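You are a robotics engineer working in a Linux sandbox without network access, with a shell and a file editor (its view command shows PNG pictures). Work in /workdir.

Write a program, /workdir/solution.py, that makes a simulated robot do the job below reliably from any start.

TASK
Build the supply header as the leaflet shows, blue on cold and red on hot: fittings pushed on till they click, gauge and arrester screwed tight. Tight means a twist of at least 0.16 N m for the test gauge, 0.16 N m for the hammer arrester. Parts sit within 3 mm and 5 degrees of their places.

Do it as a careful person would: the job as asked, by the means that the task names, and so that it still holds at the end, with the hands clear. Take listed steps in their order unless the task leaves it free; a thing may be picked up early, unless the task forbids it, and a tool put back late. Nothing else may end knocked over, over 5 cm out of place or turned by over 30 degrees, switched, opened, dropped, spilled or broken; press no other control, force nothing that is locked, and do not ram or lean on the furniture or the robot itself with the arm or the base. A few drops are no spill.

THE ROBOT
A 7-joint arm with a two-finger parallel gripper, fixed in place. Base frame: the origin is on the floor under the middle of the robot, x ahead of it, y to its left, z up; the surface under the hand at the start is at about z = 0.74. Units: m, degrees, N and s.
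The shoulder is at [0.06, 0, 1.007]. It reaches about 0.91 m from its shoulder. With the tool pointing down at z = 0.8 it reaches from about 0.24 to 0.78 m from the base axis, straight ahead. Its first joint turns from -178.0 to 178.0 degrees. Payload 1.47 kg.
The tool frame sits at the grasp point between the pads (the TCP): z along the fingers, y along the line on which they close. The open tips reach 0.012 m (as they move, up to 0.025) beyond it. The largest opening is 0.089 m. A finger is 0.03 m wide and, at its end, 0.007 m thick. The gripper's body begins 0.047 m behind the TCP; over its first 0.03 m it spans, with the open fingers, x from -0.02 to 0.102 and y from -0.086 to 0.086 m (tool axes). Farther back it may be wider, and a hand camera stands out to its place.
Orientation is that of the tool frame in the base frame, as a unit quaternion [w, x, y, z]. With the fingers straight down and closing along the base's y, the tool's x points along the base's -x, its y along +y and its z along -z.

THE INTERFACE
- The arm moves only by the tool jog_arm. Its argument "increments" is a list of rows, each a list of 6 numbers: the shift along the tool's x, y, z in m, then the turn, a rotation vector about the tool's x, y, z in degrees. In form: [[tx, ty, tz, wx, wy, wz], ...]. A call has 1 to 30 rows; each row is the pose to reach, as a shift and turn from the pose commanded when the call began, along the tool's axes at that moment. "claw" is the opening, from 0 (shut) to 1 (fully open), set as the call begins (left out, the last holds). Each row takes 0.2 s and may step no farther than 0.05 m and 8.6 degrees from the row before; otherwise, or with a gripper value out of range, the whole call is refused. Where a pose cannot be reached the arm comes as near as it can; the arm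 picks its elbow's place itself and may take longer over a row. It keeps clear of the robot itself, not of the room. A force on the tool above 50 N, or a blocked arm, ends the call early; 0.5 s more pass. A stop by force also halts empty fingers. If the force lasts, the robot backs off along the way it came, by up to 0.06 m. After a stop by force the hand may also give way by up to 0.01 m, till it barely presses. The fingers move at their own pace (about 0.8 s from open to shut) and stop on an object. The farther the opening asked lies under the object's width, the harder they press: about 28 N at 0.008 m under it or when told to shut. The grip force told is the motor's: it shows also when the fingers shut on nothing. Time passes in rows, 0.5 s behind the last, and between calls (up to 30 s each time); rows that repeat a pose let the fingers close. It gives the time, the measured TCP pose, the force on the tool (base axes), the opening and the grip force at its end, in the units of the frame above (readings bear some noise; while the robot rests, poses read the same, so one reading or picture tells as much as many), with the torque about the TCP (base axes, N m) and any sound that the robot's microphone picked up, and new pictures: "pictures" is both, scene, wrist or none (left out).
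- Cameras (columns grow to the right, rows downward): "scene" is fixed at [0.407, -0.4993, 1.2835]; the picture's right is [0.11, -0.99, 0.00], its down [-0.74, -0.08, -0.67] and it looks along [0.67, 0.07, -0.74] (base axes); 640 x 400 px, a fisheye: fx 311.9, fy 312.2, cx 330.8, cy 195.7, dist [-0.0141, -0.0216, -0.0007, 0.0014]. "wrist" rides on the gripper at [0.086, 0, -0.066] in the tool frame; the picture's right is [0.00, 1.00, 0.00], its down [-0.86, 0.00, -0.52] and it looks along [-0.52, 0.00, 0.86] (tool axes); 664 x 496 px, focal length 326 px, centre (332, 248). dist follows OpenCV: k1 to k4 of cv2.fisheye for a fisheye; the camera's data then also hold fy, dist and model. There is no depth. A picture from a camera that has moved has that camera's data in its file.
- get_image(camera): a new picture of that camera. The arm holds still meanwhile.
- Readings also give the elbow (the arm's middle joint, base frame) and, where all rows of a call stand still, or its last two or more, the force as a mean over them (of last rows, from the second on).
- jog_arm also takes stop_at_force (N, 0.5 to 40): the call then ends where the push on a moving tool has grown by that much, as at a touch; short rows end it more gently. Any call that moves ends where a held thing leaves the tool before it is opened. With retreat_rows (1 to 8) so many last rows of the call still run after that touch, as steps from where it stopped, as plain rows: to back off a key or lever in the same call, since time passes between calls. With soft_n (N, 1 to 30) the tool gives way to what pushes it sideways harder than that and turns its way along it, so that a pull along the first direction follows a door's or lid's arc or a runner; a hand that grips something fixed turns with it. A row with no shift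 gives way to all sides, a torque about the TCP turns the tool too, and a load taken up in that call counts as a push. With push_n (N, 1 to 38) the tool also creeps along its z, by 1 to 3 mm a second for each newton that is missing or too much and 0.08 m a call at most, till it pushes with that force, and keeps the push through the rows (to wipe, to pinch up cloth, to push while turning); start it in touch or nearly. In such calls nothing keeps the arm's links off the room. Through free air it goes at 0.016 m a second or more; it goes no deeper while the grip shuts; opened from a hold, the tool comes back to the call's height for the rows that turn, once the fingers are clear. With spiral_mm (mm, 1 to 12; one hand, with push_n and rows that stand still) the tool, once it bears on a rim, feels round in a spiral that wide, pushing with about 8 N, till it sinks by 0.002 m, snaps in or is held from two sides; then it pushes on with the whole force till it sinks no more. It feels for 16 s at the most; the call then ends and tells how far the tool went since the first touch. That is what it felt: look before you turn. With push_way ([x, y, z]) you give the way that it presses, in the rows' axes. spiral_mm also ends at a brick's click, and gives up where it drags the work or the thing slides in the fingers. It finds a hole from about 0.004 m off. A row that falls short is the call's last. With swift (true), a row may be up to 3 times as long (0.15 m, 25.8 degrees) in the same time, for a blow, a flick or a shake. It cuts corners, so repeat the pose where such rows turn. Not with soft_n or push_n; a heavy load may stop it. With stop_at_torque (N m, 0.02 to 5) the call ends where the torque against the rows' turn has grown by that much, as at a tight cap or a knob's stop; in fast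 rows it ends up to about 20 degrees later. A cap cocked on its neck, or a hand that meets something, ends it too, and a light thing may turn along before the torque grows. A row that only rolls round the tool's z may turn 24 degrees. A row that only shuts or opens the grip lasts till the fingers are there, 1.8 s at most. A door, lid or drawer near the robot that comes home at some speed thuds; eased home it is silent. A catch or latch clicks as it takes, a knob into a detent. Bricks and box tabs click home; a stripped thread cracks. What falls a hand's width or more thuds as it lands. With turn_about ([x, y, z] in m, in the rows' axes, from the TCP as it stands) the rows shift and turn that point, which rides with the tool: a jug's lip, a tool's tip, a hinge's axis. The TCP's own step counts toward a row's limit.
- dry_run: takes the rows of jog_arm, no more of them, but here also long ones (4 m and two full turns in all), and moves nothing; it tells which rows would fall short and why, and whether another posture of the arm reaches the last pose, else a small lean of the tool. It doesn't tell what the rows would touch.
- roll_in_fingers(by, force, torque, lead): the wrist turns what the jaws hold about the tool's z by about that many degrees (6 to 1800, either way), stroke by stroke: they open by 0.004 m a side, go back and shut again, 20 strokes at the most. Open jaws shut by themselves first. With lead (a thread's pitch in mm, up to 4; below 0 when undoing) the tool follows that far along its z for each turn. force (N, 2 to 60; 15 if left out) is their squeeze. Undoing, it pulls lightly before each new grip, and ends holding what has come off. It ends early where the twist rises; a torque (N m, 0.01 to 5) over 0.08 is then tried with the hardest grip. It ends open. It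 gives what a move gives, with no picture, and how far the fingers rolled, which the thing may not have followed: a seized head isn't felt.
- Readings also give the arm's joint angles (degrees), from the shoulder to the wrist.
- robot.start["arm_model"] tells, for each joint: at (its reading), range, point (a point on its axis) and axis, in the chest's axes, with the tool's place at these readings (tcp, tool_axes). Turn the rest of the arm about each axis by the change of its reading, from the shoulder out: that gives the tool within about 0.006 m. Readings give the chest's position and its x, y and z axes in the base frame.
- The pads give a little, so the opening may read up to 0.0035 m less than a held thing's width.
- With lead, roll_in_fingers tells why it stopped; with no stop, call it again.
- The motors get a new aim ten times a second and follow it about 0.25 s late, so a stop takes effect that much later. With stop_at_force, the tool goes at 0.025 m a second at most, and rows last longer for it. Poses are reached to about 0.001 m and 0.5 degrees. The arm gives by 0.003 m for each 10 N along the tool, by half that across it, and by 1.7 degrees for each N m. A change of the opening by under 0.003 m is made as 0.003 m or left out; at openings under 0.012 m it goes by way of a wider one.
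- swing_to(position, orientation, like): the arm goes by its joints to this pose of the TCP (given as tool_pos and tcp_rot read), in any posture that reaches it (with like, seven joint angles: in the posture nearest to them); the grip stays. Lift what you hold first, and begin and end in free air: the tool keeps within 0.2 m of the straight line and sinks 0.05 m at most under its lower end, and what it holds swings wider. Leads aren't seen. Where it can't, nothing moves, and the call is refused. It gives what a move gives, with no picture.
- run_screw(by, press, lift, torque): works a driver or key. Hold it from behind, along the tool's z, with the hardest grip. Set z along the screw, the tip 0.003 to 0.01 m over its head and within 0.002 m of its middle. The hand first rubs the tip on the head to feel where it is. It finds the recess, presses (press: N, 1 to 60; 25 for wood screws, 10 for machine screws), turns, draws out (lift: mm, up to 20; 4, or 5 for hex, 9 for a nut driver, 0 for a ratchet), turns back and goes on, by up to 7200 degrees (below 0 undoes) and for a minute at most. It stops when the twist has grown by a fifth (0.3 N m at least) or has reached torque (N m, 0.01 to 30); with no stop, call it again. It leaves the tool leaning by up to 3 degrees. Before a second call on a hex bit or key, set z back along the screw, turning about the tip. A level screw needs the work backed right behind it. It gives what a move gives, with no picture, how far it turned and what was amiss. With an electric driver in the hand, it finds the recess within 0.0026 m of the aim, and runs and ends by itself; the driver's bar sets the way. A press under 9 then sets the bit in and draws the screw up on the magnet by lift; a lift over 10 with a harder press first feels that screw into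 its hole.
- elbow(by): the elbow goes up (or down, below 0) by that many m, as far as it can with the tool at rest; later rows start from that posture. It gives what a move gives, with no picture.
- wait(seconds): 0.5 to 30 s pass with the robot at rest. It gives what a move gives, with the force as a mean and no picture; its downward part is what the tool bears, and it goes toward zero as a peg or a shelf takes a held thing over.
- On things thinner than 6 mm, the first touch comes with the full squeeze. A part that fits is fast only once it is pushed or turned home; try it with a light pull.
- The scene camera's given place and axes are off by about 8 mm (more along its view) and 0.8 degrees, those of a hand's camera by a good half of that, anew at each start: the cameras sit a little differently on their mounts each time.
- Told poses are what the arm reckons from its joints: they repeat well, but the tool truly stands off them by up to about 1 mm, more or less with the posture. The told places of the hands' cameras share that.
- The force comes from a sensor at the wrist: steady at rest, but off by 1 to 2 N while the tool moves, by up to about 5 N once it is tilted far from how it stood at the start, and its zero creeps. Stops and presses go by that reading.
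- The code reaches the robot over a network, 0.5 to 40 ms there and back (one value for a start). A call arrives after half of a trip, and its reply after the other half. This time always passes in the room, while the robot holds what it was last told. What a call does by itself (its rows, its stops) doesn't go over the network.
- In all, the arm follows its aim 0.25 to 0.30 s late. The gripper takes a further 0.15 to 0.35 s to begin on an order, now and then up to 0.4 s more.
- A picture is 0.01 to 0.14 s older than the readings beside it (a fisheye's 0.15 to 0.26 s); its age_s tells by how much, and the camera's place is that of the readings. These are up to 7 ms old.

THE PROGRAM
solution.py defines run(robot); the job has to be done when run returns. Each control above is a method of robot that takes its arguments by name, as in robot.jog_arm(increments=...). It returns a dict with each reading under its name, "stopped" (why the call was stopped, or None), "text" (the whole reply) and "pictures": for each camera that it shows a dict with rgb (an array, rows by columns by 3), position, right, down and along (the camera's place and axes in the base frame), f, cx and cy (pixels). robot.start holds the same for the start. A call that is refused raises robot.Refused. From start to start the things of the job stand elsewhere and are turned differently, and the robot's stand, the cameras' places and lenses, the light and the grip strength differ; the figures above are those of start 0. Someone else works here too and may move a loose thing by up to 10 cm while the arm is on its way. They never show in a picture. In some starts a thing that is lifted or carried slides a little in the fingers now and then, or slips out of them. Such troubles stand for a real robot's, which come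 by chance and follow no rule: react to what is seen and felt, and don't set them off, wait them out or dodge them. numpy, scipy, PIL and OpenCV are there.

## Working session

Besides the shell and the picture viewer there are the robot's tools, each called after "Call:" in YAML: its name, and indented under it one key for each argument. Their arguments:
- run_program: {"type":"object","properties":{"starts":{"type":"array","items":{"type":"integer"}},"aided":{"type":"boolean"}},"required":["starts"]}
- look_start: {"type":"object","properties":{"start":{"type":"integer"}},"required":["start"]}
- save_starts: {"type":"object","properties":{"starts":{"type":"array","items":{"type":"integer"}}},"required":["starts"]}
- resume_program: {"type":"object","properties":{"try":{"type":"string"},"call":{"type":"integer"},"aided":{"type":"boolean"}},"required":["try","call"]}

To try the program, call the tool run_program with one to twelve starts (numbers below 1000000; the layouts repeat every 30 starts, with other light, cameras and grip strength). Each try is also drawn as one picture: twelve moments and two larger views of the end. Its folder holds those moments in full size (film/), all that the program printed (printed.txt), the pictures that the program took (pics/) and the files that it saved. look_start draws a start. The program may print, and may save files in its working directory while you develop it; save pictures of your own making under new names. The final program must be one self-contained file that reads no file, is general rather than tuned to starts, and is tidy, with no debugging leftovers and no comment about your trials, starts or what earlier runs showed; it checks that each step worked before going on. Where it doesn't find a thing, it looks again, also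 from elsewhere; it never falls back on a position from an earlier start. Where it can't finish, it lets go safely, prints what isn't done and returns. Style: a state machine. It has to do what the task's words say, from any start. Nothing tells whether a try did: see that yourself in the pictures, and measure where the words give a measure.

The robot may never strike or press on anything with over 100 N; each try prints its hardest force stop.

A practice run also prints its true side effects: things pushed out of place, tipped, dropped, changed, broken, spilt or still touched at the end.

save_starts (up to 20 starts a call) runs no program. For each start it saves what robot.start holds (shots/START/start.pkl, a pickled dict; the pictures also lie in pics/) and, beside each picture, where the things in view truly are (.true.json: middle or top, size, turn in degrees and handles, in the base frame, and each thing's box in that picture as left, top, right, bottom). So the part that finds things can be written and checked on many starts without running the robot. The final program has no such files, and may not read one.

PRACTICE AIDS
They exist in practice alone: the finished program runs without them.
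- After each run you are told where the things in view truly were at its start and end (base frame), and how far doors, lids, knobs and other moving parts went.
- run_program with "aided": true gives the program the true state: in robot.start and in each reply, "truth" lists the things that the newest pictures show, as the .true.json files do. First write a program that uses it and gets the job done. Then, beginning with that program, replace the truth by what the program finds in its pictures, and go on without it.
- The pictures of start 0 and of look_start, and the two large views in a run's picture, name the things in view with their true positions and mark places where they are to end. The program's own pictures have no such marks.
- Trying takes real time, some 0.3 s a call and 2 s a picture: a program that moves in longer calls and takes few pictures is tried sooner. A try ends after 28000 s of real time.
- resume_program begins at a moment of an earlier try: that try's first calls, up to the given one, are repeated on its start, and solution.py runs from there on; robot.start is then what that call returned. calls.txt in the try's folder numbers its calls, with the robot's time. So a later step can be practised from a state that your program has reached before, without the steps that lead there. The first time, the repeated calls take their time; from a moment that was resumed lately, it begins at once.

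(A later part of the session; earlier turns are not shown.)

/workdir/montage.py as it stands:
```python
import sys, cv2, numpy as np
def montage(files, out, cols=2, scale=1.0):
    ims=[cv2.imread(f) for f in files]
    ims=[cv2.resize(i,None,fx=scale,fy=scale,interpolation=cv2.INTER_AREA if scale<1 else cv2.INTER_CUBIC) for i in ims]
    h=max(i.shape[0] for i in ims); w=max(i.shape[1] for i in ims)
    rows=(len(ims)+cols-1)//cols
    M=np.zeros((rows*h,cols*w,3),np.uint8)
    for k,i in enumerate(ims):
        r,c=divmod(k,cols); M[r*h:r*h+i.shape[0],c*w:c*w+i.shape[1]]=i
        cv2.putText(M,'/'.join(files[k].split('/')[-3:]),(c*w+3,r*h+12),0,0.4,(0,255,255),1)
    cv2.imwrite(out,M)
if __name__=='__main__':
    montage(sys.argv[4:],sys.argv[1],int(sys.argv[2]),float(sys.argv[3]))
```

```bash
cd /workdir; cat > dump2.py <<'E'
import json,pickle,cv2
import numpy as np
img=np.full((900,1500,3),255,np.uint8)
def P(x,y): return (int(750-y*1000),int(1100-x*1000))
img2=img.copy()
cols={'bsv':(255,0,0),'rsv':(0,0,255),'bec':(0,180,200),'ha':(0,0,0),'tg':(0,160,0),'bpt':(255,150,150),'rpt':(150,150,255)}
for s in range(30):
    th={}
    for c in ('scene','wrist'):
        for t in json.load(open(f'shots/{s}/pics/000_{c}.true.json'))['things']:
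            th[(t['name'],tuple(t['centre']))]=t
    T=[(''.join(x[0] for x in t['name'].split()),t) for t in th.values()]
    b=[t['centre'] for n,t in T if n=='bpt']; r=[t['centre'] for n,t in T if n=='rpt']
    c=(np.mean(b,0)+np.mean(r,0))/2
    far=max(np.hypot(*t['centre'][:2]) for n,t in T)
    print(s,c.round(3),sorted(np.round(np.array(b+r)[:,1]-c[1],3)), 'tilts',{(n,t['tilt']) for n,t in T if n in('ha','tg','bec','bsv','rsv')}-{('ha',90),('tg',0),('bec',0),('bsv',90),('rsv',90)}, 'far',[(n,round(float(np.hypot(*t['centre'][:2])),2)) for n,t in T if np.hypot(*t['centre'][:2])>0.8])
    for n,t in T:
        cv2.circle(img,P(*t['centre'][:2]),4,cols[n],-1)
        cv2.circle(img2,P(t['centre'][0]-c[0]+0.7,t['centre'][1]-c[1]),4,cols[n],-1)
for r in (0.7,0.8,0.9): cv2.circle(img,P(0,0),int(r*1000),(128,128,128),1)
cv2.imwrite('tmp/lay.png',np.vstack([img[130:800],img2[130:800]]))
E
python3 dump2.py | sed 's/np.float64//g'
```

```text
0 [ 0.7   -0.11   0.785] [(-0.35), (-0.3), (0.3), (0.35)] tilts set() far [('rpt', 0.84), ('rpt', 0.81), ('bec', 0.83), ('bec', 0.8)]
1 [0.7   0.14  0.785] [(-0.35), (-0.3), (0.3), (0.35)] tilts set() far [('bpt', 0.85), ('bpt', 0.83), ('ha', 0.8)]
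2 [ 0.7   -0.01   0.785] [(-0.35), (-0.3), (0.3), (0.35)] tilts set() far [('bsv', 0.88)]
3 [0.7   0.09  0.785] [(-0.35), (-0.3), (0.3), (0.35)] tilts set() far [('bpt', 0.83), ('bpt', 0.8), ('bec', 0.83), ('bec', 0.84)]
4 [0.75  0.19  0.785] [(-0.35), (-0.3), (0.3), (0.35)] tilts set() far [('bpt', 0.92), ('bec', 0.87), ('bpt', 0.9), ('tg', 0.83), ('ha', 0.87)]
5 [0.7   0.14  0.785] [(-0.35), (-0.3), (0.3), (0.35)] tilts set() far [('bpt', 0.85), ('bec', 0.92), ('bpt', 0.83), ('rsv', 0.88)]
6 [ 0.7   -0.11   0.785] [(-0.35), (-0.3), (0.3), (0.35)] tilts set() far [('rpt', 0.84), ('rpt', 0.81)]
7 [ 0.7   -0.01   0.785] [(-0.35), (-0.3), (0.3), (0.35)] tilts set() far [('bsv', 0.9), ('bec', 0.84)]
8 [0.7   0.09  0.785] [(-0.35), (-0.3), (0.3), (0.35)] tilts set() far [('bpt', 0.83), ('bsv', 0.85), ('bpt', 0.8), ('bec', 0.85), ('bec', 0.81), ('bec', 0.81), ('ha', 0.85)]
9 [ 0.7   -0.01   0.785] [(-0.35), (-0.3), (0.3), (0.35)] tilts set() far []
10 [0.7   0.09  0.785] [(-0.35), (-0.3), (0.3), (0.35)] tilts {('rsv', 0)} far [('bpt', 0.83), ('bpt', 0.8), ('bec', 0.85), ('bec', 0.91)]
11 [ 0.559 -0.431  0.785] [(-0.248), (-0.212), (0.212), (0.247)] tilts {('rsv', 0)} far [('bpt', 0.83), ('bpt', 0.8), ('bec', 0.91), ('bec', 0.88)]
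12 [0.7   0.19  0.785] [(-0.35), (-0.3), (0.3), (0.35)] tilts set() far [('bpt', 0.88), ('bec', 0.89), ('bpt', 0.85), ('bec', 0.8), ('bec', 0.85), ('rsv', 0.82)]
13 [0.7   0.19  0.785] [(-0.35), (-0.3), (0.3), (0.35)] tilts set() far [('bpt', 0.88), ('bsv', 0.86), ('bpt', 0.85), ('rsv', 0.83)]
14 [ 0.7   -0.01   0.785] [(-0.35), (-0.3), (0.3), (0.35)] tilts set() far [('bsv', 0.9), ('bec', 0.83)]
15 [0.7   0.14  0.785] [(-0.35), (-0.3), (0.3), (0.35)] tilts set() far [('bsv', 0.8), ('bpt', 0.85), ('bsv', 0.81), ('bpt', 0.83)]
16 [0.7   0.19  0.785] [(-0.35), (-0.3), (0.3), (0.35)] tilts set() far [('bsv', 0.82), ('bpt', 0.88), ('bpt', 0.85)]
17 [ 0.7   -0.11   0.785] [(-0.35), (-0.3), (0.3), (0.35)] tilts set() far [('bec', 0.82), ('rpt', 0.84), ('rpt', 0.81)]
18 [ 0.7   -0.01   0.785] [(-0.35), (-0.3), (0.3), (0.35)] tilts set() far []
19 [0.7   0.19  0.785] [(-0.35), (-0.3), (0.3), (0.35)] tilts set() far [('bpt', 0.88), ('bsv', 0.83), ('bpt', 0.85), ('ha', 0.87)]
20 [ 0.7   -0.01   0.785] [(-0.35), (-0.3), (0.3), (0.35)] tilts set() far []
21 [0.7   0.14  0.785] [(-0.35), (-0.3), (0.3), (0.35)] tilts set() far [('bpt', 0.85), ('bpt', 0.83), ('tg', 0.83), ('bec', 0.81)]
22 [ 0.7   -0.01   0.785] [(-0.35), (-0.3), (0.3), (0.35)] tilts set() far [('bsv', 0.86), ('bec', 0.89), ('ha', 0.83)]
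23 [ 0.7   -0.01   0.785] [(-0.35), (-0.3), (0.3), (0.35)] tilts set() far [('rsv', 0.87)]
24 [0.7   0.14  0.785] [(-0.35), (-0.3), (0.3), (0.35)] tilts {('bsv', 0)} far [('bpt', 0.85), ('bec', 0.89), ('bpt', 0.83), ('tg', 0.84), ('rsv', 0.82)]
25 [ 0.7   -0.01   0.785] [(-0.35), (-0.3), (0.3), (0.35)] tilts set() far [('bsv', 0.8), ('rsv', 0.81), ('bec', 0.84)]
26 [ 0.7   -0.01   0.785] [(-0.35), (-0.3), (0.3), (0.35)] tilts set() far [('bsv', 0.91)]
27 [ 0.7   -0.01   0.785] [(-0.35), (-0.3), (0.3), (0.35)] tilts set() far [('rsv', 0.86), ('rsv', 0.85)]
28 [0.7   0.19  0.785] [(-0.35), (-0.3), (0.3), (0.35)] tilts set() far [('bpt', 0.88), ('bec', 0.89), ('bpt', 0.85), ('bec', 0.82), ('tg', 0.81)]
29 [0.7   0.09  0.785] [(-0.35), (-0.3), (0.3), (0.35)] tilts set() far [('bpt', 0.83), ('bpt', 0.8), ('bec', 0.8)]
```

View /workdir/tmp/lay.png

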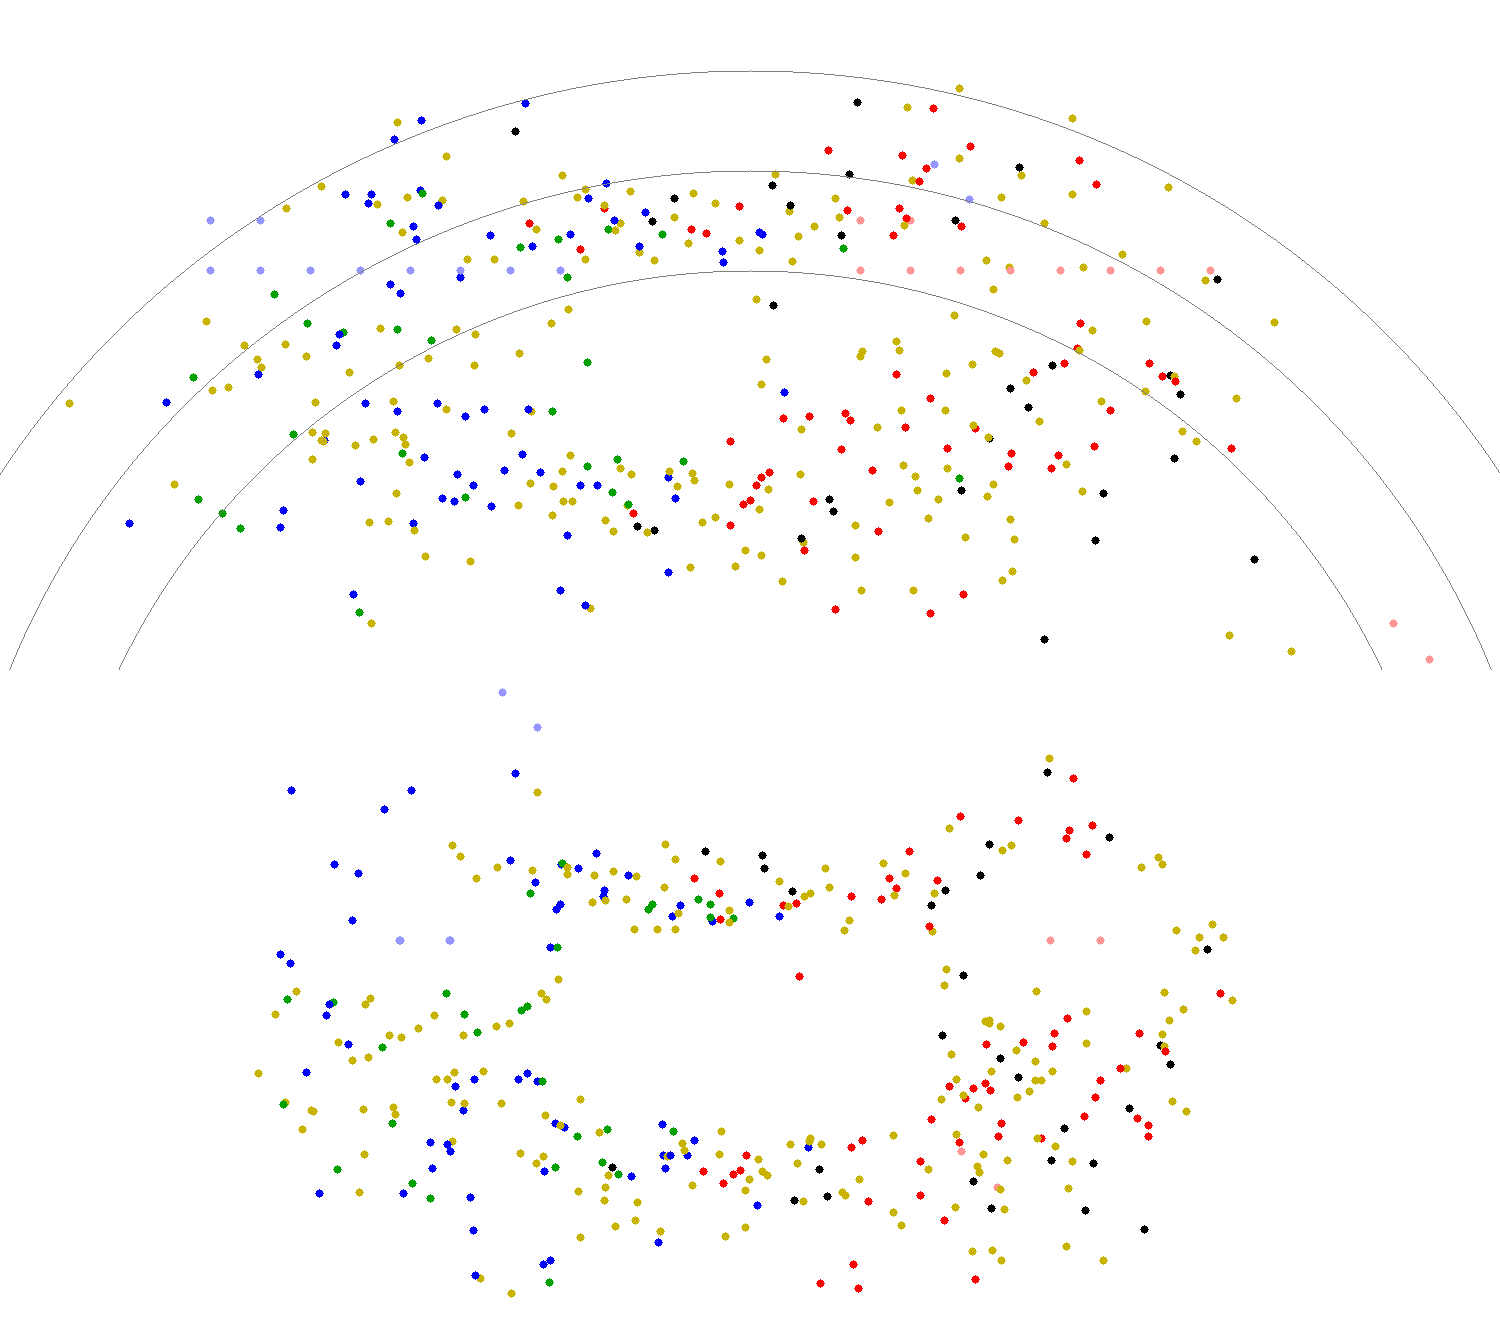

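```bash
cd /workdir; cat > lib0.py <<'E'
import numpy as np, pickle
from scipy.spatial.transform import Rotation as Rot
def quat2R(q): return Rot.from_quat([q[1],q[2],q[3],q[0]]).as_matrix()
def R2quat(R):
    q=Rot.from_matrix(R).as_quat(); return [float(q[3]),float(q[0]),float(q[1]),float(q[2])]
DOWN=np.array([[-1.,0,0],[0,1,0],[0,0,-1]])
def rot(axis,deg):
    a=np.array(axis,float); return Rot.from_rotvec(a/np.linalg.norm(a)*np.radians(deg)).as_matrix()
class Arm:
    def __init__(s,robot):
        s.r=robot; s.last=robot.start; s.p=np.array(robot.start['tool_pos']); s.R=quat2R(robot.start['tcp_rot']); s.n=0
    def meas(s): return np.array(s.last['tool_pos']),quat2R(s.last['tcp_rot'])
    def go(s,p,R=None,step=0.04,ang=8,**kw):
        p=np.array(p,float); R=s.R if R is None else R
        while True:
            d=s.R.T@(p-s.p); w=Rot.from_matrix(s.R.T@R).as_rotvec(degrees=True)
            n=max(1,int(np.ceil(max(np.linalg.norm(d)/step,np.linalg.norm(w)/ang))))
            m=min(n,30)
            rows=[list(map(float,np.r_[d,w]*(i+1)/n)) for i in range(m)]
            k=dict(kw)
            if m<n: k.pop('pictures',None)
            s.last=s.r.jog_arm(increments=rows,**k)
            s.p=s.p+s.R@d*m/n; s.R=s.R@Rot.from_rotvec(w*m/n,degrees=True).as_matrix()
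            if s.last['stopped']:
                print('STOPPED',s.last['stopped']); s.p,s.R=s.meas(); break
            if m==n: break
        mp,mR=s.meas()
        if np.linalg.norm(mp-s.p)>0.003: print('off',mp-s.p); 
        return s.last
    def snap(s,name,cam='wrist'):
        r=s.r.get_image(camera=cam)
        pickle.dump(r,open(f'{name}.pkl','wb'))
        return r
E
cat lib0.py > solution.py; cat >> solution.py <<'E'
def run(robot):
    a=Arm(robot)
    y0=-0.11
    CAM=np.array([0.086,0,-0.066])
    def camgo(c,pitch,yaw=0):
        R=rot([0,0,1],yaw)@rot([0,1,0],-pitch)@DOWN
        a.go(np.array(c)-R@CAM,R)
    camgo([0.55,y0,1.0],35); print(a.last['text']); a.snap('l0')
    for i,(y,z) in enumerate([(0.09,0.96),(0,0.96),(-0.09,0.96)]):
        camgo([0.66,y0+y,z],42); a.snap(f'l{i+1}')
    print(a.last['text'])
    camgo([0.55,y0,1.1],0)
    camgo([0.62,y0,1.05],-31);a.snap('b0')
    camgo([0.52,y0+0.1,0.96],-5);a.snap('b1')
    camgo([0.52,y0-0.1,0.96],-5);a.snap('b2')
    print(a.last['text'])
E
```

```text
(no output)
```

Call:
run_program:
  starts: [0]
  aided: true

```text
start 0: the program ran to its end; ended at 15 s after 15 calls; force stops 0; side effects: none; picture: runs/004_start0/film.png
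truly, at the start (base frame, m): blue shut-off valve middle [0.736, -0.012, 0.751], turned 30.0 degrees; blue pipe tail middle [0.7, 0.24, 0.785], turned -90.0 degrees; brass end cap middle [0.42, 0.005, 0.754], turned -61.0 degrees; blue shut-off valve middle [0.677, 0.35, 0.751], turned -73.0 degrees; blue pipe tail middle [0.7, 0.19, 0.785], turned -90.0 degrees; brass end cap middle [0.499, 0.188, 0.754], turned -77.0 degrees; brass end cap middle [0.538, 0.355, 0.754], turned 24.0 degrees; test gauge middle [0.722, -0.093, 0.764], turned -108.0 degrees; red shut-off valve middle [0.744, -0.211, 0.751], turned -104.0 degrees; red pipe tail middle [0.7, -0.46, 0.785], turned -90.0 degrees; brass end cap middle [0.413, -0.105, 0.754], turned -75.0 degrees; red shut-off valve middle [0.594, -0.412, 0.751], turned 21.0 degrees; red pipe tail middle [0.7, -0.41, 0.785], turned -90.0 degrees; brass end cap middle [0.648, -0.524, 0.754], turned 95.0 degrees; brass end cap middle [0.747, -0.294, 0.754], turned 60.0 degrees; hammer arrester middle [0.411, -0.504, 0.754], turned 40.0 degrees
truly, at the end (base frame, m): blue shut-off valve middle [0.736, -0.012, 0.751], turned 30.0 degrees; blue pipe tail middle [0.7, 0.24, 0.785], turned -90.0 degrees; brass end cap middle [0.42, 0.005, 0.754], turned -61.0 degrees; blue shut-off valve middle [0.677, 0.35, 0.751], turned -73.0 degrees; blue pipe tail middle [0.7, 0.19, 0.785], turned -90.0 degrees; brass end cap middle [0.499, 0.188, 0.754], turned -77.0 degrees; brass end cap middle [0.538, 0.355, 0.754], turned 24.0 degrees; test gauge middle [0.722, -0.093, 0.764], turned -108.0 degrees; red shut-off valve middle [0.744, -0.211, 0.751], turned -104.0 degrees; red pipe tail middle [0.7, -0.46, 0.785], turned -90.0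 degrees; brass end cap middle [0.413, -0.105, 0.754], turned -75.0 degrees; red shut-off valve middle [0.594, -0.412, 0.751], turned 21.0 degrees; red pipe tail middle [0.7, -0.41, 0.785], turned -90.0 degrees; brass end cap middle [0.648, -0.524, 0.754], turned 95.0 degrees; brass end cap middle [0.747, -0.294, 0.754], turned 60.0 degrees; hammer arrester middle [0.411, -0.504, 0.754], turned 40.0 degrees
t: 2.1
tool_pos: [0.6581, -0.1094, 0.9955]
tcp_rot: [0.298, -0.001, 0.955, 0.0]
wrist_force: [-0.1, 0.2, -0.1]
ft_torque: [-0.03, -0.06, -0.04]
opening: 0.0887
grasp_force: 0.1
joint angles: [-117.4, -40.7, 91.1, 113.3, 73.8, 49.0, 121.9]
elbow: [0.1951, 0.146, 1.2279]
joints allow a turn about the tool's z of: [50.0, -320.0]
chest position: [-0.0, 0.0001, 1.007]
chest axes: [[1.0, 0.0, 0.0], [0.0, 1.0, 0.0], [0.0, 0.0, 1.0]]
t: 7.5
tool_pos: [0.7677, -0.1996, 0.9688]
tcp_rot: [0.358, 0.0, 0.934, 0.001]
wrist_force: [-0.7, -0.2, 0.1]
ft_torque: [0.01, -0.1, -0.02]
opening: 0.0887
grasp_force: 0.1
joint angles: [-150.8, -53.2, 110.0, 87.5, 89.6, 51.0, 115.2]
elbow: [0.298, 0.077, 1.1679]
joints allow a turn about the tool's z of: [60.0, -290.0]
chest position: [-0.0, 0.0, 1.007]
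chest axes: [[1.0, -0.0001, 0.0], [0.0001, 1.0, 0.0], [0.0, 0.0, 1.0]]
off [-0.01162387  0.0002      0.03396632]
off [ 0.00447953 -0.0002      0.02214424]
off [0.00517953 0.0015     0.02224424]
t: 15.3
tool_pos: [0.6051, -0.2085, 0.909]
tcp_rot: [0.068, 0.001, 0.998, -0.001]
wrist_force: [0.2, -0.3, -0.1]
ft_torque: [0.05, 0.03, -0.01]
opening: 0.0887
grasp_force: 0.0
joint angles: [-142.6, -56.3, 96.0, 98.7, 63.8, 75.9, 122.0]
elbow: [0.2878, 0.1081, 1.1651]
joints allow a turn about the tool's z of: [50.0, -320.0]
chest position: [-0.0, 0.0001, 1.007]
chest axes: [[1.0, 0.0, 0.0], [0.0, 1.0, 0.0], [0.0, 0.0, 1.0]]
```

```bash
cd /workdir; ls -R runs/004_start0; cat runs/004_start0/calls.txt | cut -c1-200; cat > show.py <<'E'
import sys,pickle,cv2,numpy as np
def load(f):
    r=pickle.load(open(f,'rb')); return r['pictures']['wrist']
if __name__=='__main__':
    out=sys.argv[1]; sc=float(sys.argv[2]); cols=int(sys.argv[3])
    ims=[cv2.resize(load(f)['rgb'][::-1,::-1,::-1],None,fx=sc,fy=sc,interpolation=cv2.INTER_CUBIC) for f in sys.argv[4:]]
    while len(ims)%cols: ims.append(ims[0]*0)
    cv2.imwrite(out,np.vstack([np.hstack(ims[i:i+cols]) for i in range(0,len(ims),cols)]))
E
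D=$(dirname $(find runs/004_start0 -name l0.pkl)); python3 show.py tmp/a.png 1.5 2 $D/l{0,1,2,3}.pkl;  python3 show.py tmp/b.png 1.5 2 $D/b{0,1,2}.pkl
```

```text
runs/004_start0:
b0.pkl
b1.pkl
b2.pkl
calls.txt
film
film.png
l0.pkl
l1.pkl
l2.pkl
l3.pkl
pics
printed.txt
solution.py

runs/004_start0/film:
00_0s.png
01_0s.png
02_6s.png
03_6s.png
04_6s.png
05_6s.png
06_13s.png
07_13s.png
08_13s.png
09_13s.png
10_15s.png
11_15s.png

runs/004_start0/pics:
000_scene.json
000_scene.png
000_wrist.json
000_wrist.png
002_wrist.json
002_wrist.png
004_wrist.json
004_wrist.png
007_wrist.json
007_wrist.png
009_wrist.json
009_wrist.png
012_wrist.json
012_wrist.png
015_wrist.json
015_wrist.png
017_wrist.json
017_wrist.png
1 2.1 s jog_arm
2 2.1 s get_image
3 4.2 s jog_arm
4 4.2 s get_image
5 6.2 s jog_arm
6 6.2 s get_image
7 7.5 s jog_arm
8 7.5 s get_image
9 9.4 s jog_arm
10 10.6 s jog_arm
11 10.6 s get_image
12 13.0 s jog_arm
13 13.0 s get_image
14 15.3 s jog_arm
15 15.3 s get_image
```

View /workdir/tmp/a.png

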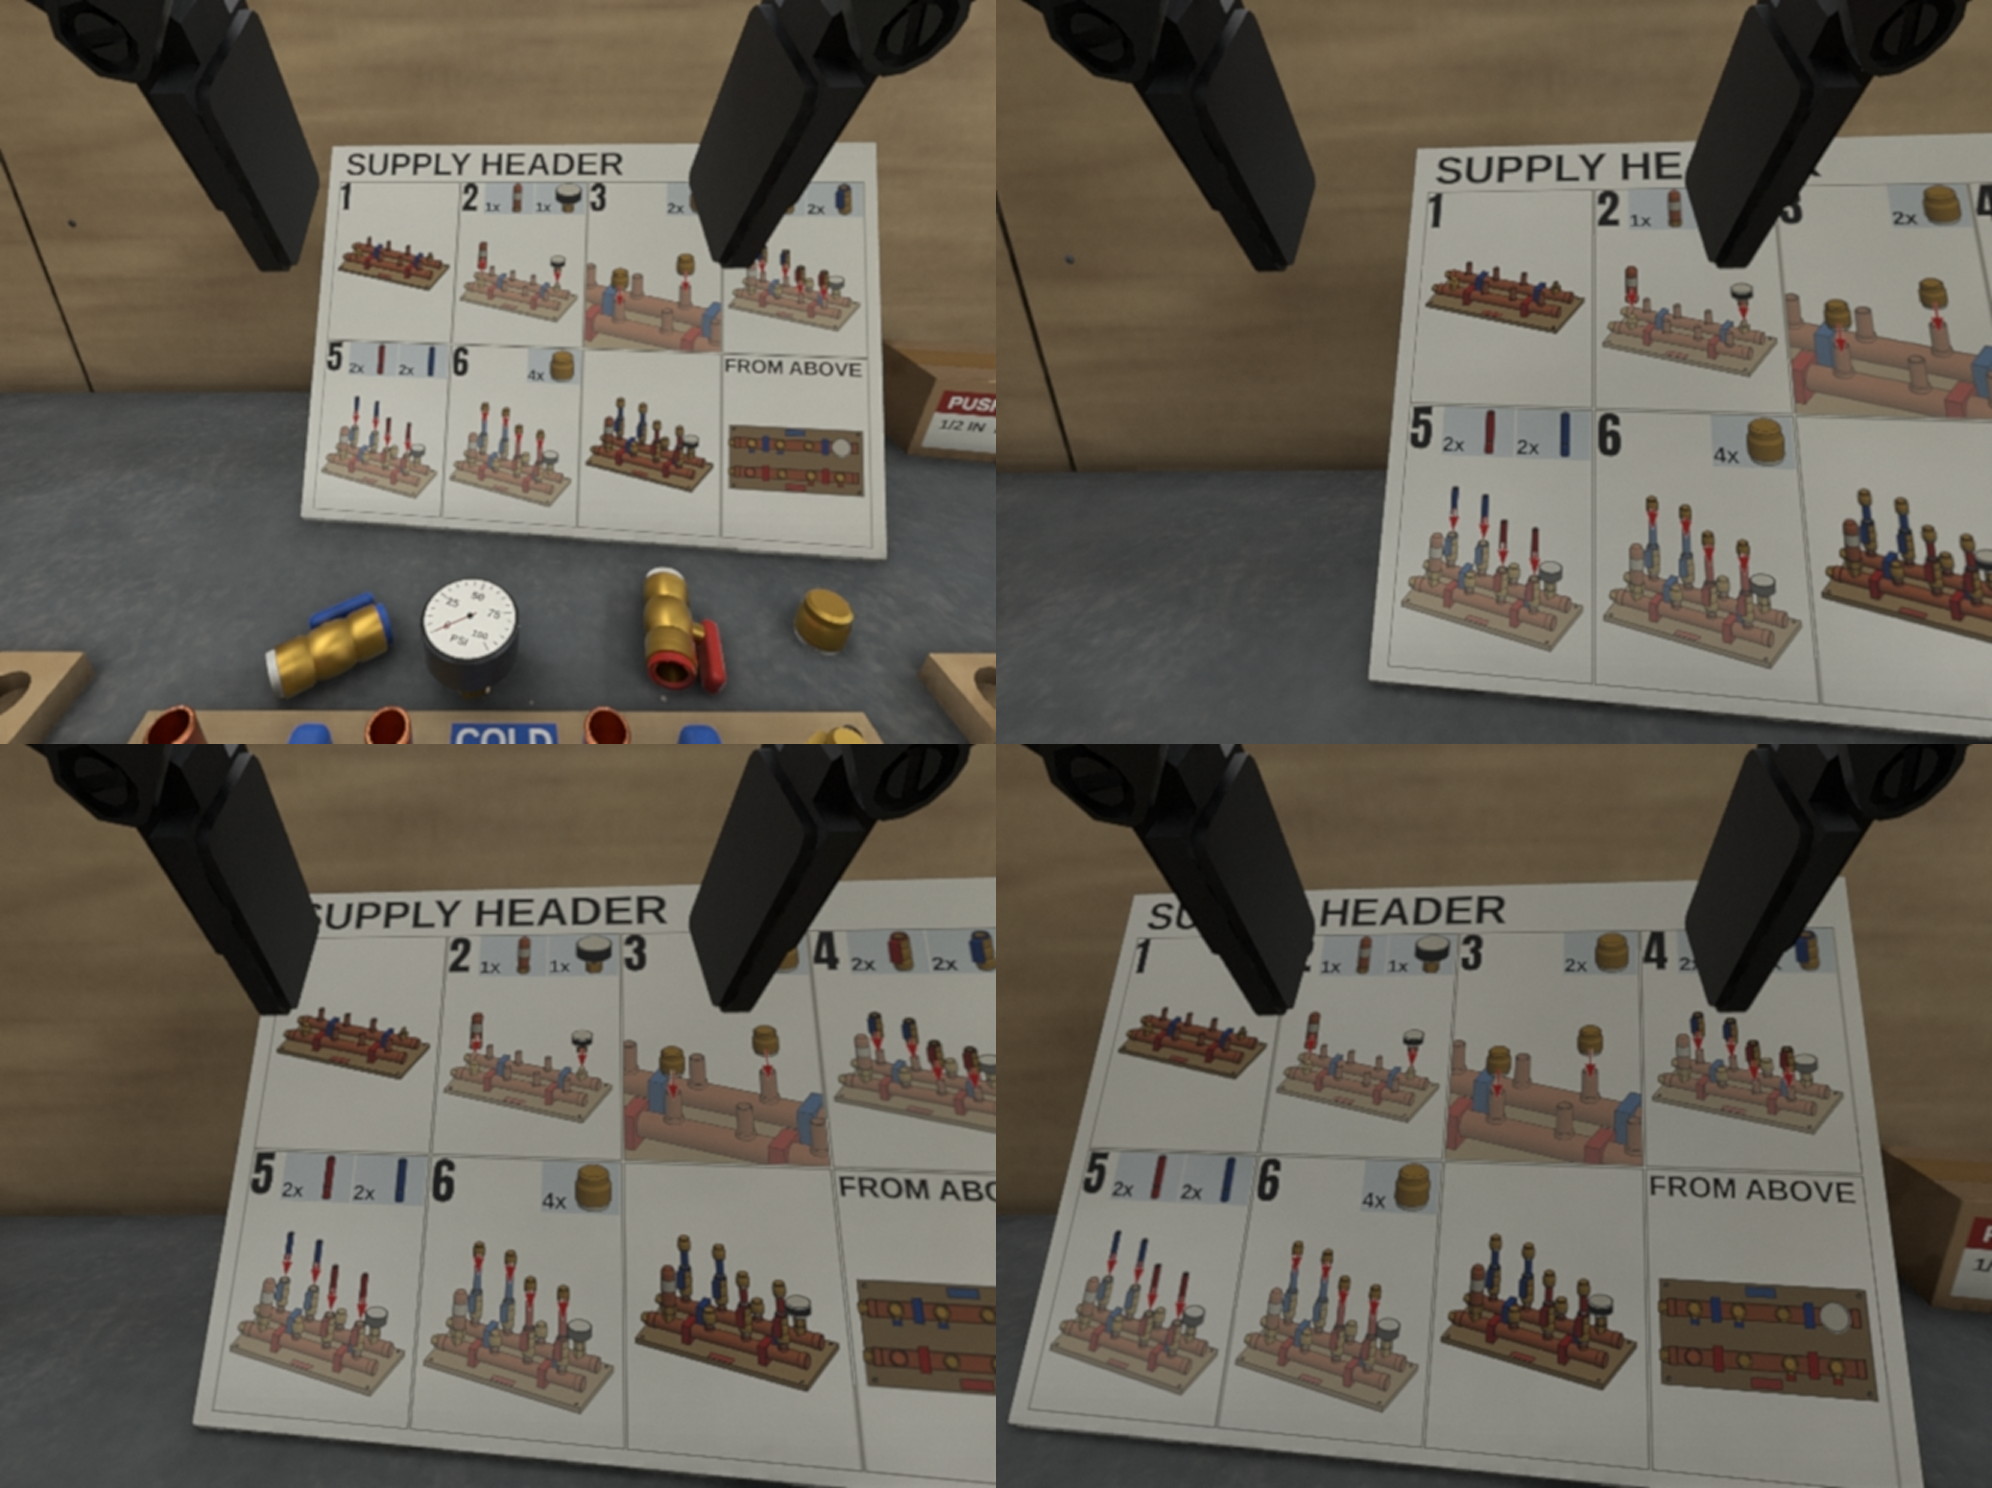

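View /workdir/runs/004_start0/film.png

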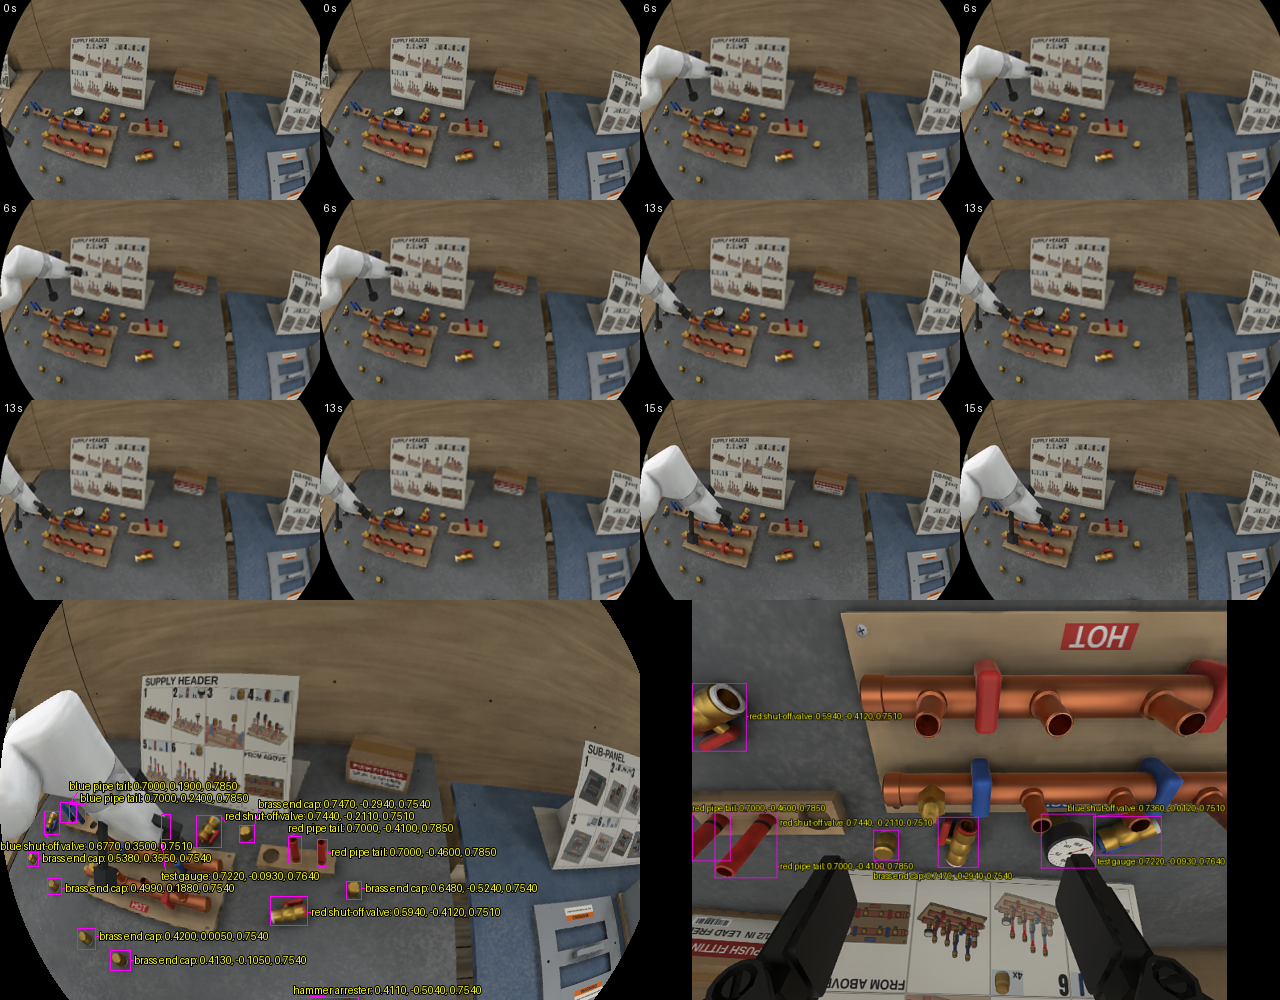

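View /workdir/tmp/b.png

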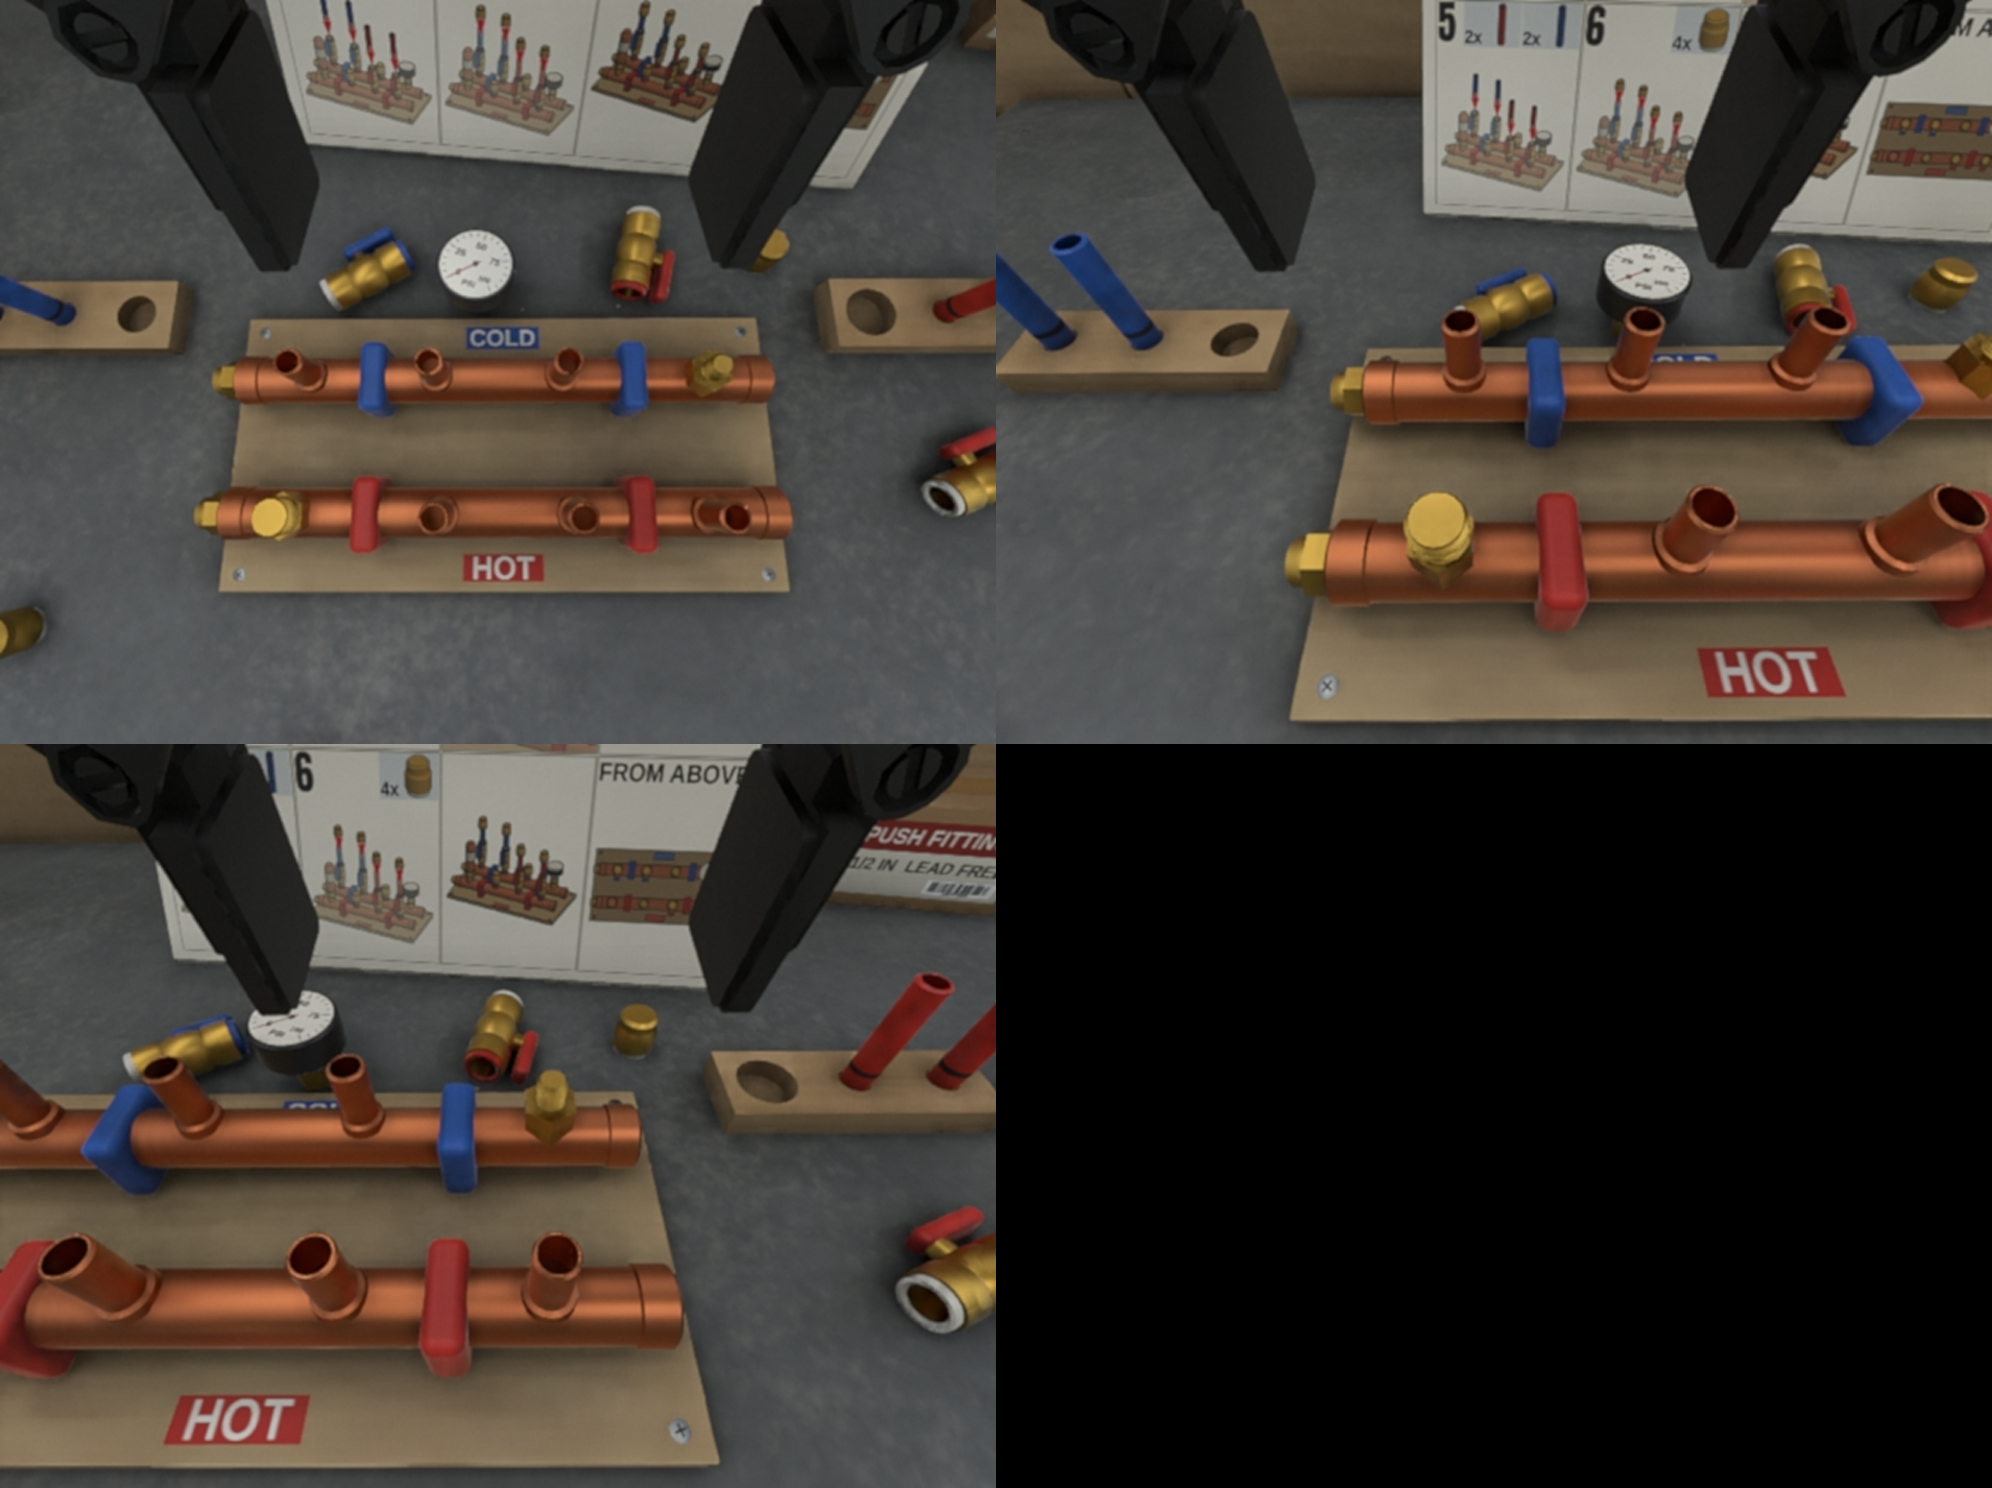

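```bash
cd /workdir; python3 - <<'E'
import pickle
r=pickle.load(open('runs/004_start0/b0.pkl','rb'))
print(r.keys()); print(r['text']); print(r['truth'][:2] if isinstance(r['truth'],list) else r['truth'])
print({k:v for k,v in r['pictures']['wrist'].items() if k!='rgb'})
E
cat runs/004_start0/pics/012_wrist.json
```

```text
dict_keys(['stopped', 'text', 'taken', 'truth', 'pictures'])
taken
[{'name': 'blue shut-off valve', 'centre': [0.736, -0.012, 0.751], 'size': [0.026, 0.04, 0.062], 'yaw': 30.0, 'tilt': 90, 'foot_top_z': [0.735, 0.768]}, {'name': 'blue pipe tail', 'centre': [0.7, 0.24, 0.785], 'size': [0.016, 0.016, 0.08], 'yaw': -90.0, 'tilt': 0, 'foot_top_z': [0.745, 0.825]}]
{'position': array([ 0.5865, -0.11  ,  1.0721]), 'right': array([-2.6e-03,  1.0e+00,  1.0e-04]), 'down': array([0.9747, 0.0025, 0.2235]), 'along': array([ 2.235e-01,  7.000e-04, -9.747e-01]), 'f': 326.5, 'cx': 332.0, 'cy': 248.0, 'age_s': 0.023}
{"position": [0.5865, -0.11, 1.0721], "right": [-0.0026, 1.0, 0.0001], "down": [0.9747, 0.0025, 0.2235], "along": [0.2235, 0.0007, -0.9747], "f": 326.5, "cx": 332.0, "cy": 248.0, "age_s": 0.023}
```

```bash
cd /workdir
python3 - <<'E'
import pickle,numpy as np
from scipy.spatial.transform import Rotation as Rot
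np.set_printoptions(precision=4,suppress=True,linewidth=150)
for s in (0,1,5):
    d=pickle.load(open(f'shots/{s}/start.pkl','rb')); m=d['arm_model']
    P=np.array(m['point']);A=np.array(m['axis']);tcp=np.array(m['tcp']);T=np.array(m['tool_axes']).T
    for i in range(7):
        R=Rot.from_rotvec(-A[i]/np.linalg.norm(A[i])*np.radians(m['at'][i])).as_matrix()
        p=P[i].copy()
        P[i+1:]=(P[i+1:]-p)@R.T+p; A[i+1:]=A[i+1:]@R.T; tcp=R@(tcp-p)+p; T=R@T
    print(np.c_[P,A].round(4),tcp,T.round(3).ravel(),m['range'])
for s in range(30):
    d=pickle.load(open(f'shots/{s}/start.pkl','rb'))
    print(s,d['pictures']['scene']['position'],d['joint angles'],d['opening'])
E
```

```text
[[ 0.06    0.      0.      0.      0.      1.    ]
 [ 0.06    0.      0.      0.      1.      0.    ]
 [ 0.06   -0.      0.293   0.     -0.      1.    ]
 [ 0.1125 -0.0001  0.2929 -0.      1.      0.0001]
 [ 0.035  -0.0001  0.6354  0.0001 -0.0001  1.    ]
 [ 0.035  -0.0001  0.6354  0.      1.      0.    ]
 [-0.0411 -0.      0.7323  0.0001 -0.      1.    ]] [-0.0411 -0.      0.8821] [-1.  0.  0. -0. -1. -0.  0. -0.  1.] [[-175.0, 175.0], [-116.0, 118.0], [-175.0, 175.0], [-3.0, 181.0], [-175.0, 175.0], [-95.0, 178.0], [-175.0, 175.0]]
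[[ 0.06    0.      0.      0.      0.      1.    ]
 [ 0.06    0.      0.     -0.      0.9999  0.    ]
 [ 0.06   -0.      0.293   0.0001 -0.      0.9999]
 [ 0.1125  0.      0.293  -0.      1.      0.    ]
 [ 0.0349 -0.      0.6356  0.0001 -0.0001  1.    ]
 [ 0.0349 -0.      0.6356  0.      1.      0.    ]
 [-0.041  -0.      0.7327  0.     -0.      1.    ]] [-0.041   0.      0.8825] [-1. -0.  0.  0. -1. -0.  0. -0.  1.] [[-175.0, 175.0], [-116.0, 118.0], [-175.0, 175.0], [-3.0, 181.0], [-175.0, 175.0], [-95.0, 178.0], [-175.0, 175.0]]
[[ 0.06    0.      0.      0.      0.      1.    ]
 [ 0.06    0.      0.     -0.0001  1.      0.    ]
 [ 0.06   -0.      0.293   0.      0.      1.    ]
 [ 0.1125 -0.      0.2929 -0.0001  1.      0.    ]
 [ 0.035  -0.0001  0.6354  0.0001  0.      1.0001]
 [ 0.035  -0.0001  0.6354 -0.0001  1.      0.    ]
 [-0.041  -0.0001  0.7324  0.0001 -0.      1.    ]] [-0.0409 -0.0001  0.8822] [-1.  0.  0. -0. -1. -0.  0. -0.  1.] [[-175.0, 175.0], [-116.0, 118.0], [-175.0, 175.0], [-3.0, 181.0], [-175.0, 175.0], [-95.0, 178.0], [-175.0, 175.0]]
0 [ 0.407  -0.4993  1.2835] [-97.1, -46.0, 54.4, 116.3, 35.9, 93.9, 129.8] 0.0887
1 [0.404  0.6403 1.2902] [-44.2, -13.7, 14.8, 122.9, 3.6, 70.4, 149.0] 0.0888
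2 [0.4096 0.4937 1.4449] [52.5, -18.5, -37.7, 123.2, -11.9, 72.1, -160.2] 0.0888
3 [ 0.4052 -0.4952  1.4436] [56.9, -6.8, 0.4, 116.3, 0.0, 70.5, -122.8] 0.0889
4 [ 0.06   -0.4999  1.4481] [49.5, 3.0, 3.0, 94.9, -0.1, 82.0, -127.5] 0.0888
5 [0.4    0.647  1.4413] [73.6, -52.5, -50.8, 127.9, -37.9, 91.2, -144.1] 0.0887
6 [ 0.4035 -0.4908  1.4475] [-64.7, -25.0, -0.8, 127.8, -0.3, 77.2, 114.6] 0.0889
7 [ 0.2257 -0.6474  1.443 ] [52.8, -14.0, -17.6, 115.3, -4.3, 78.0, -143.4] 0.0888
8 [0.2293 0.4986 1.2866] [82.0, -60.1, -48.5, 125.6, -41.2, 100.2, -136.1] 0.0887
9 [0.4038 0.6403 1.291 ] [67.8, -35.4, -34.0, 117.6, -18.9, 92.7, -141.9] 0.0888
10 [0.4068 0.646  1.4445] [76.8, -46.2, -42.8, 117.5, -29.7, 98.7, -140.8] 0.0888
11 [ 0.051  -0.6453  1.442 ] [-41.4, -17.0, 24.8, 121.9, 7.3, 73.7, 160.4] 0.0888
12 [ 0.2283 -0.648   1.4452] [48.3, -18.5, -35.0, 119.1, -10.9, 76.5, -162.7] 0.0888
13 [ 0.4076 -0.4929  1.2899] [36.2, -0.5, 0.3, 107.8, 0.0, 72.6, -143.5] 0.0889
14 [ 0.408  -0.6456  1.2861] [90.3, -37.8, -72.6, 114.1, -36.3, 81.1, -151.7] 0.0888
15 [0.4022 0.6398 1.2899] [42.5, 2.2, 1.6, 95.3, -0.1, 82.6, -135.8] 0.0888
16 [0.2237 0.4994 1.4416] [91.9, -38.3, -75.6, 104.7, -36.9, 87.1, -157.7] 0.0888
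17 [ 0.2209 -0.6397  1.2899] [61.9, -36.8, -25.6, 132.5, -15.2, 81.8, -136.8] 0.0889
18 [ 0.229  -0.6493  1.446 ] [40.7, -9.3, -7.5, 120.3, -1.3, 68.9, -146.3] 0.0888
19 [ 0.3994 -0.4895  1.2914] [39.3, 1.6, 2.1, 103.1, -0.1, 75.4, -138.6] 0.0888
20 [0.0558 0.4913 1.2913] [-50.9, -12.6, 29.0, 116.5, 6.3, 74.8, 155.8] 0.0888
21 [ 0.399  -0.4896  1.2903] [88.2, -33.9, -61.6, 109.4, -29.4, 88.5, -147.9] 0.0889
22 [0.2233 0.496  1.4422] [-25.5, 0.8, -5.3, 108.7, 0.1, 70.3, 149.1] 0.0888
23 [0.3998 0.6395 1.2904] [-39.7, -13.8, 2.8, 109.4, 0.6, 84.4, 142.8] 0.0888
24 [0.2191 0.4937 1.4559] [-31.7, -11.1, -11.2, 104.0, -2.2, 87.0, 137.5] 0.0887
25 [ 0.4032 -0.64    1.291 ] [63.5, -15.4, -29.5, 120.1, -7.8, 73.6, -142.9] 0.0887
26 [ 0.4067 -0.4977  1.2836] [-36.4, -12.2, -3.2, 109.0, -0.6, 83.1, 140.5] 0.0887
27 [ 0.4082 -0.6435  1.291 ] [-45.9, -14.9, 20.4, 110.7, 5.2, 83.3, 153.3] 0.0888
28 [ 0.0506 -0.4897  1.29  ] [54.7, -14.2, -21.2, 121.2, -5.3, 72.1, -144.3] 0.0888
29 [0.4049 0.4909 1.2899] [-42.3, -14.5, 16.6, 120.5, 4.3, 73.5, 152.6] 0.0889
```

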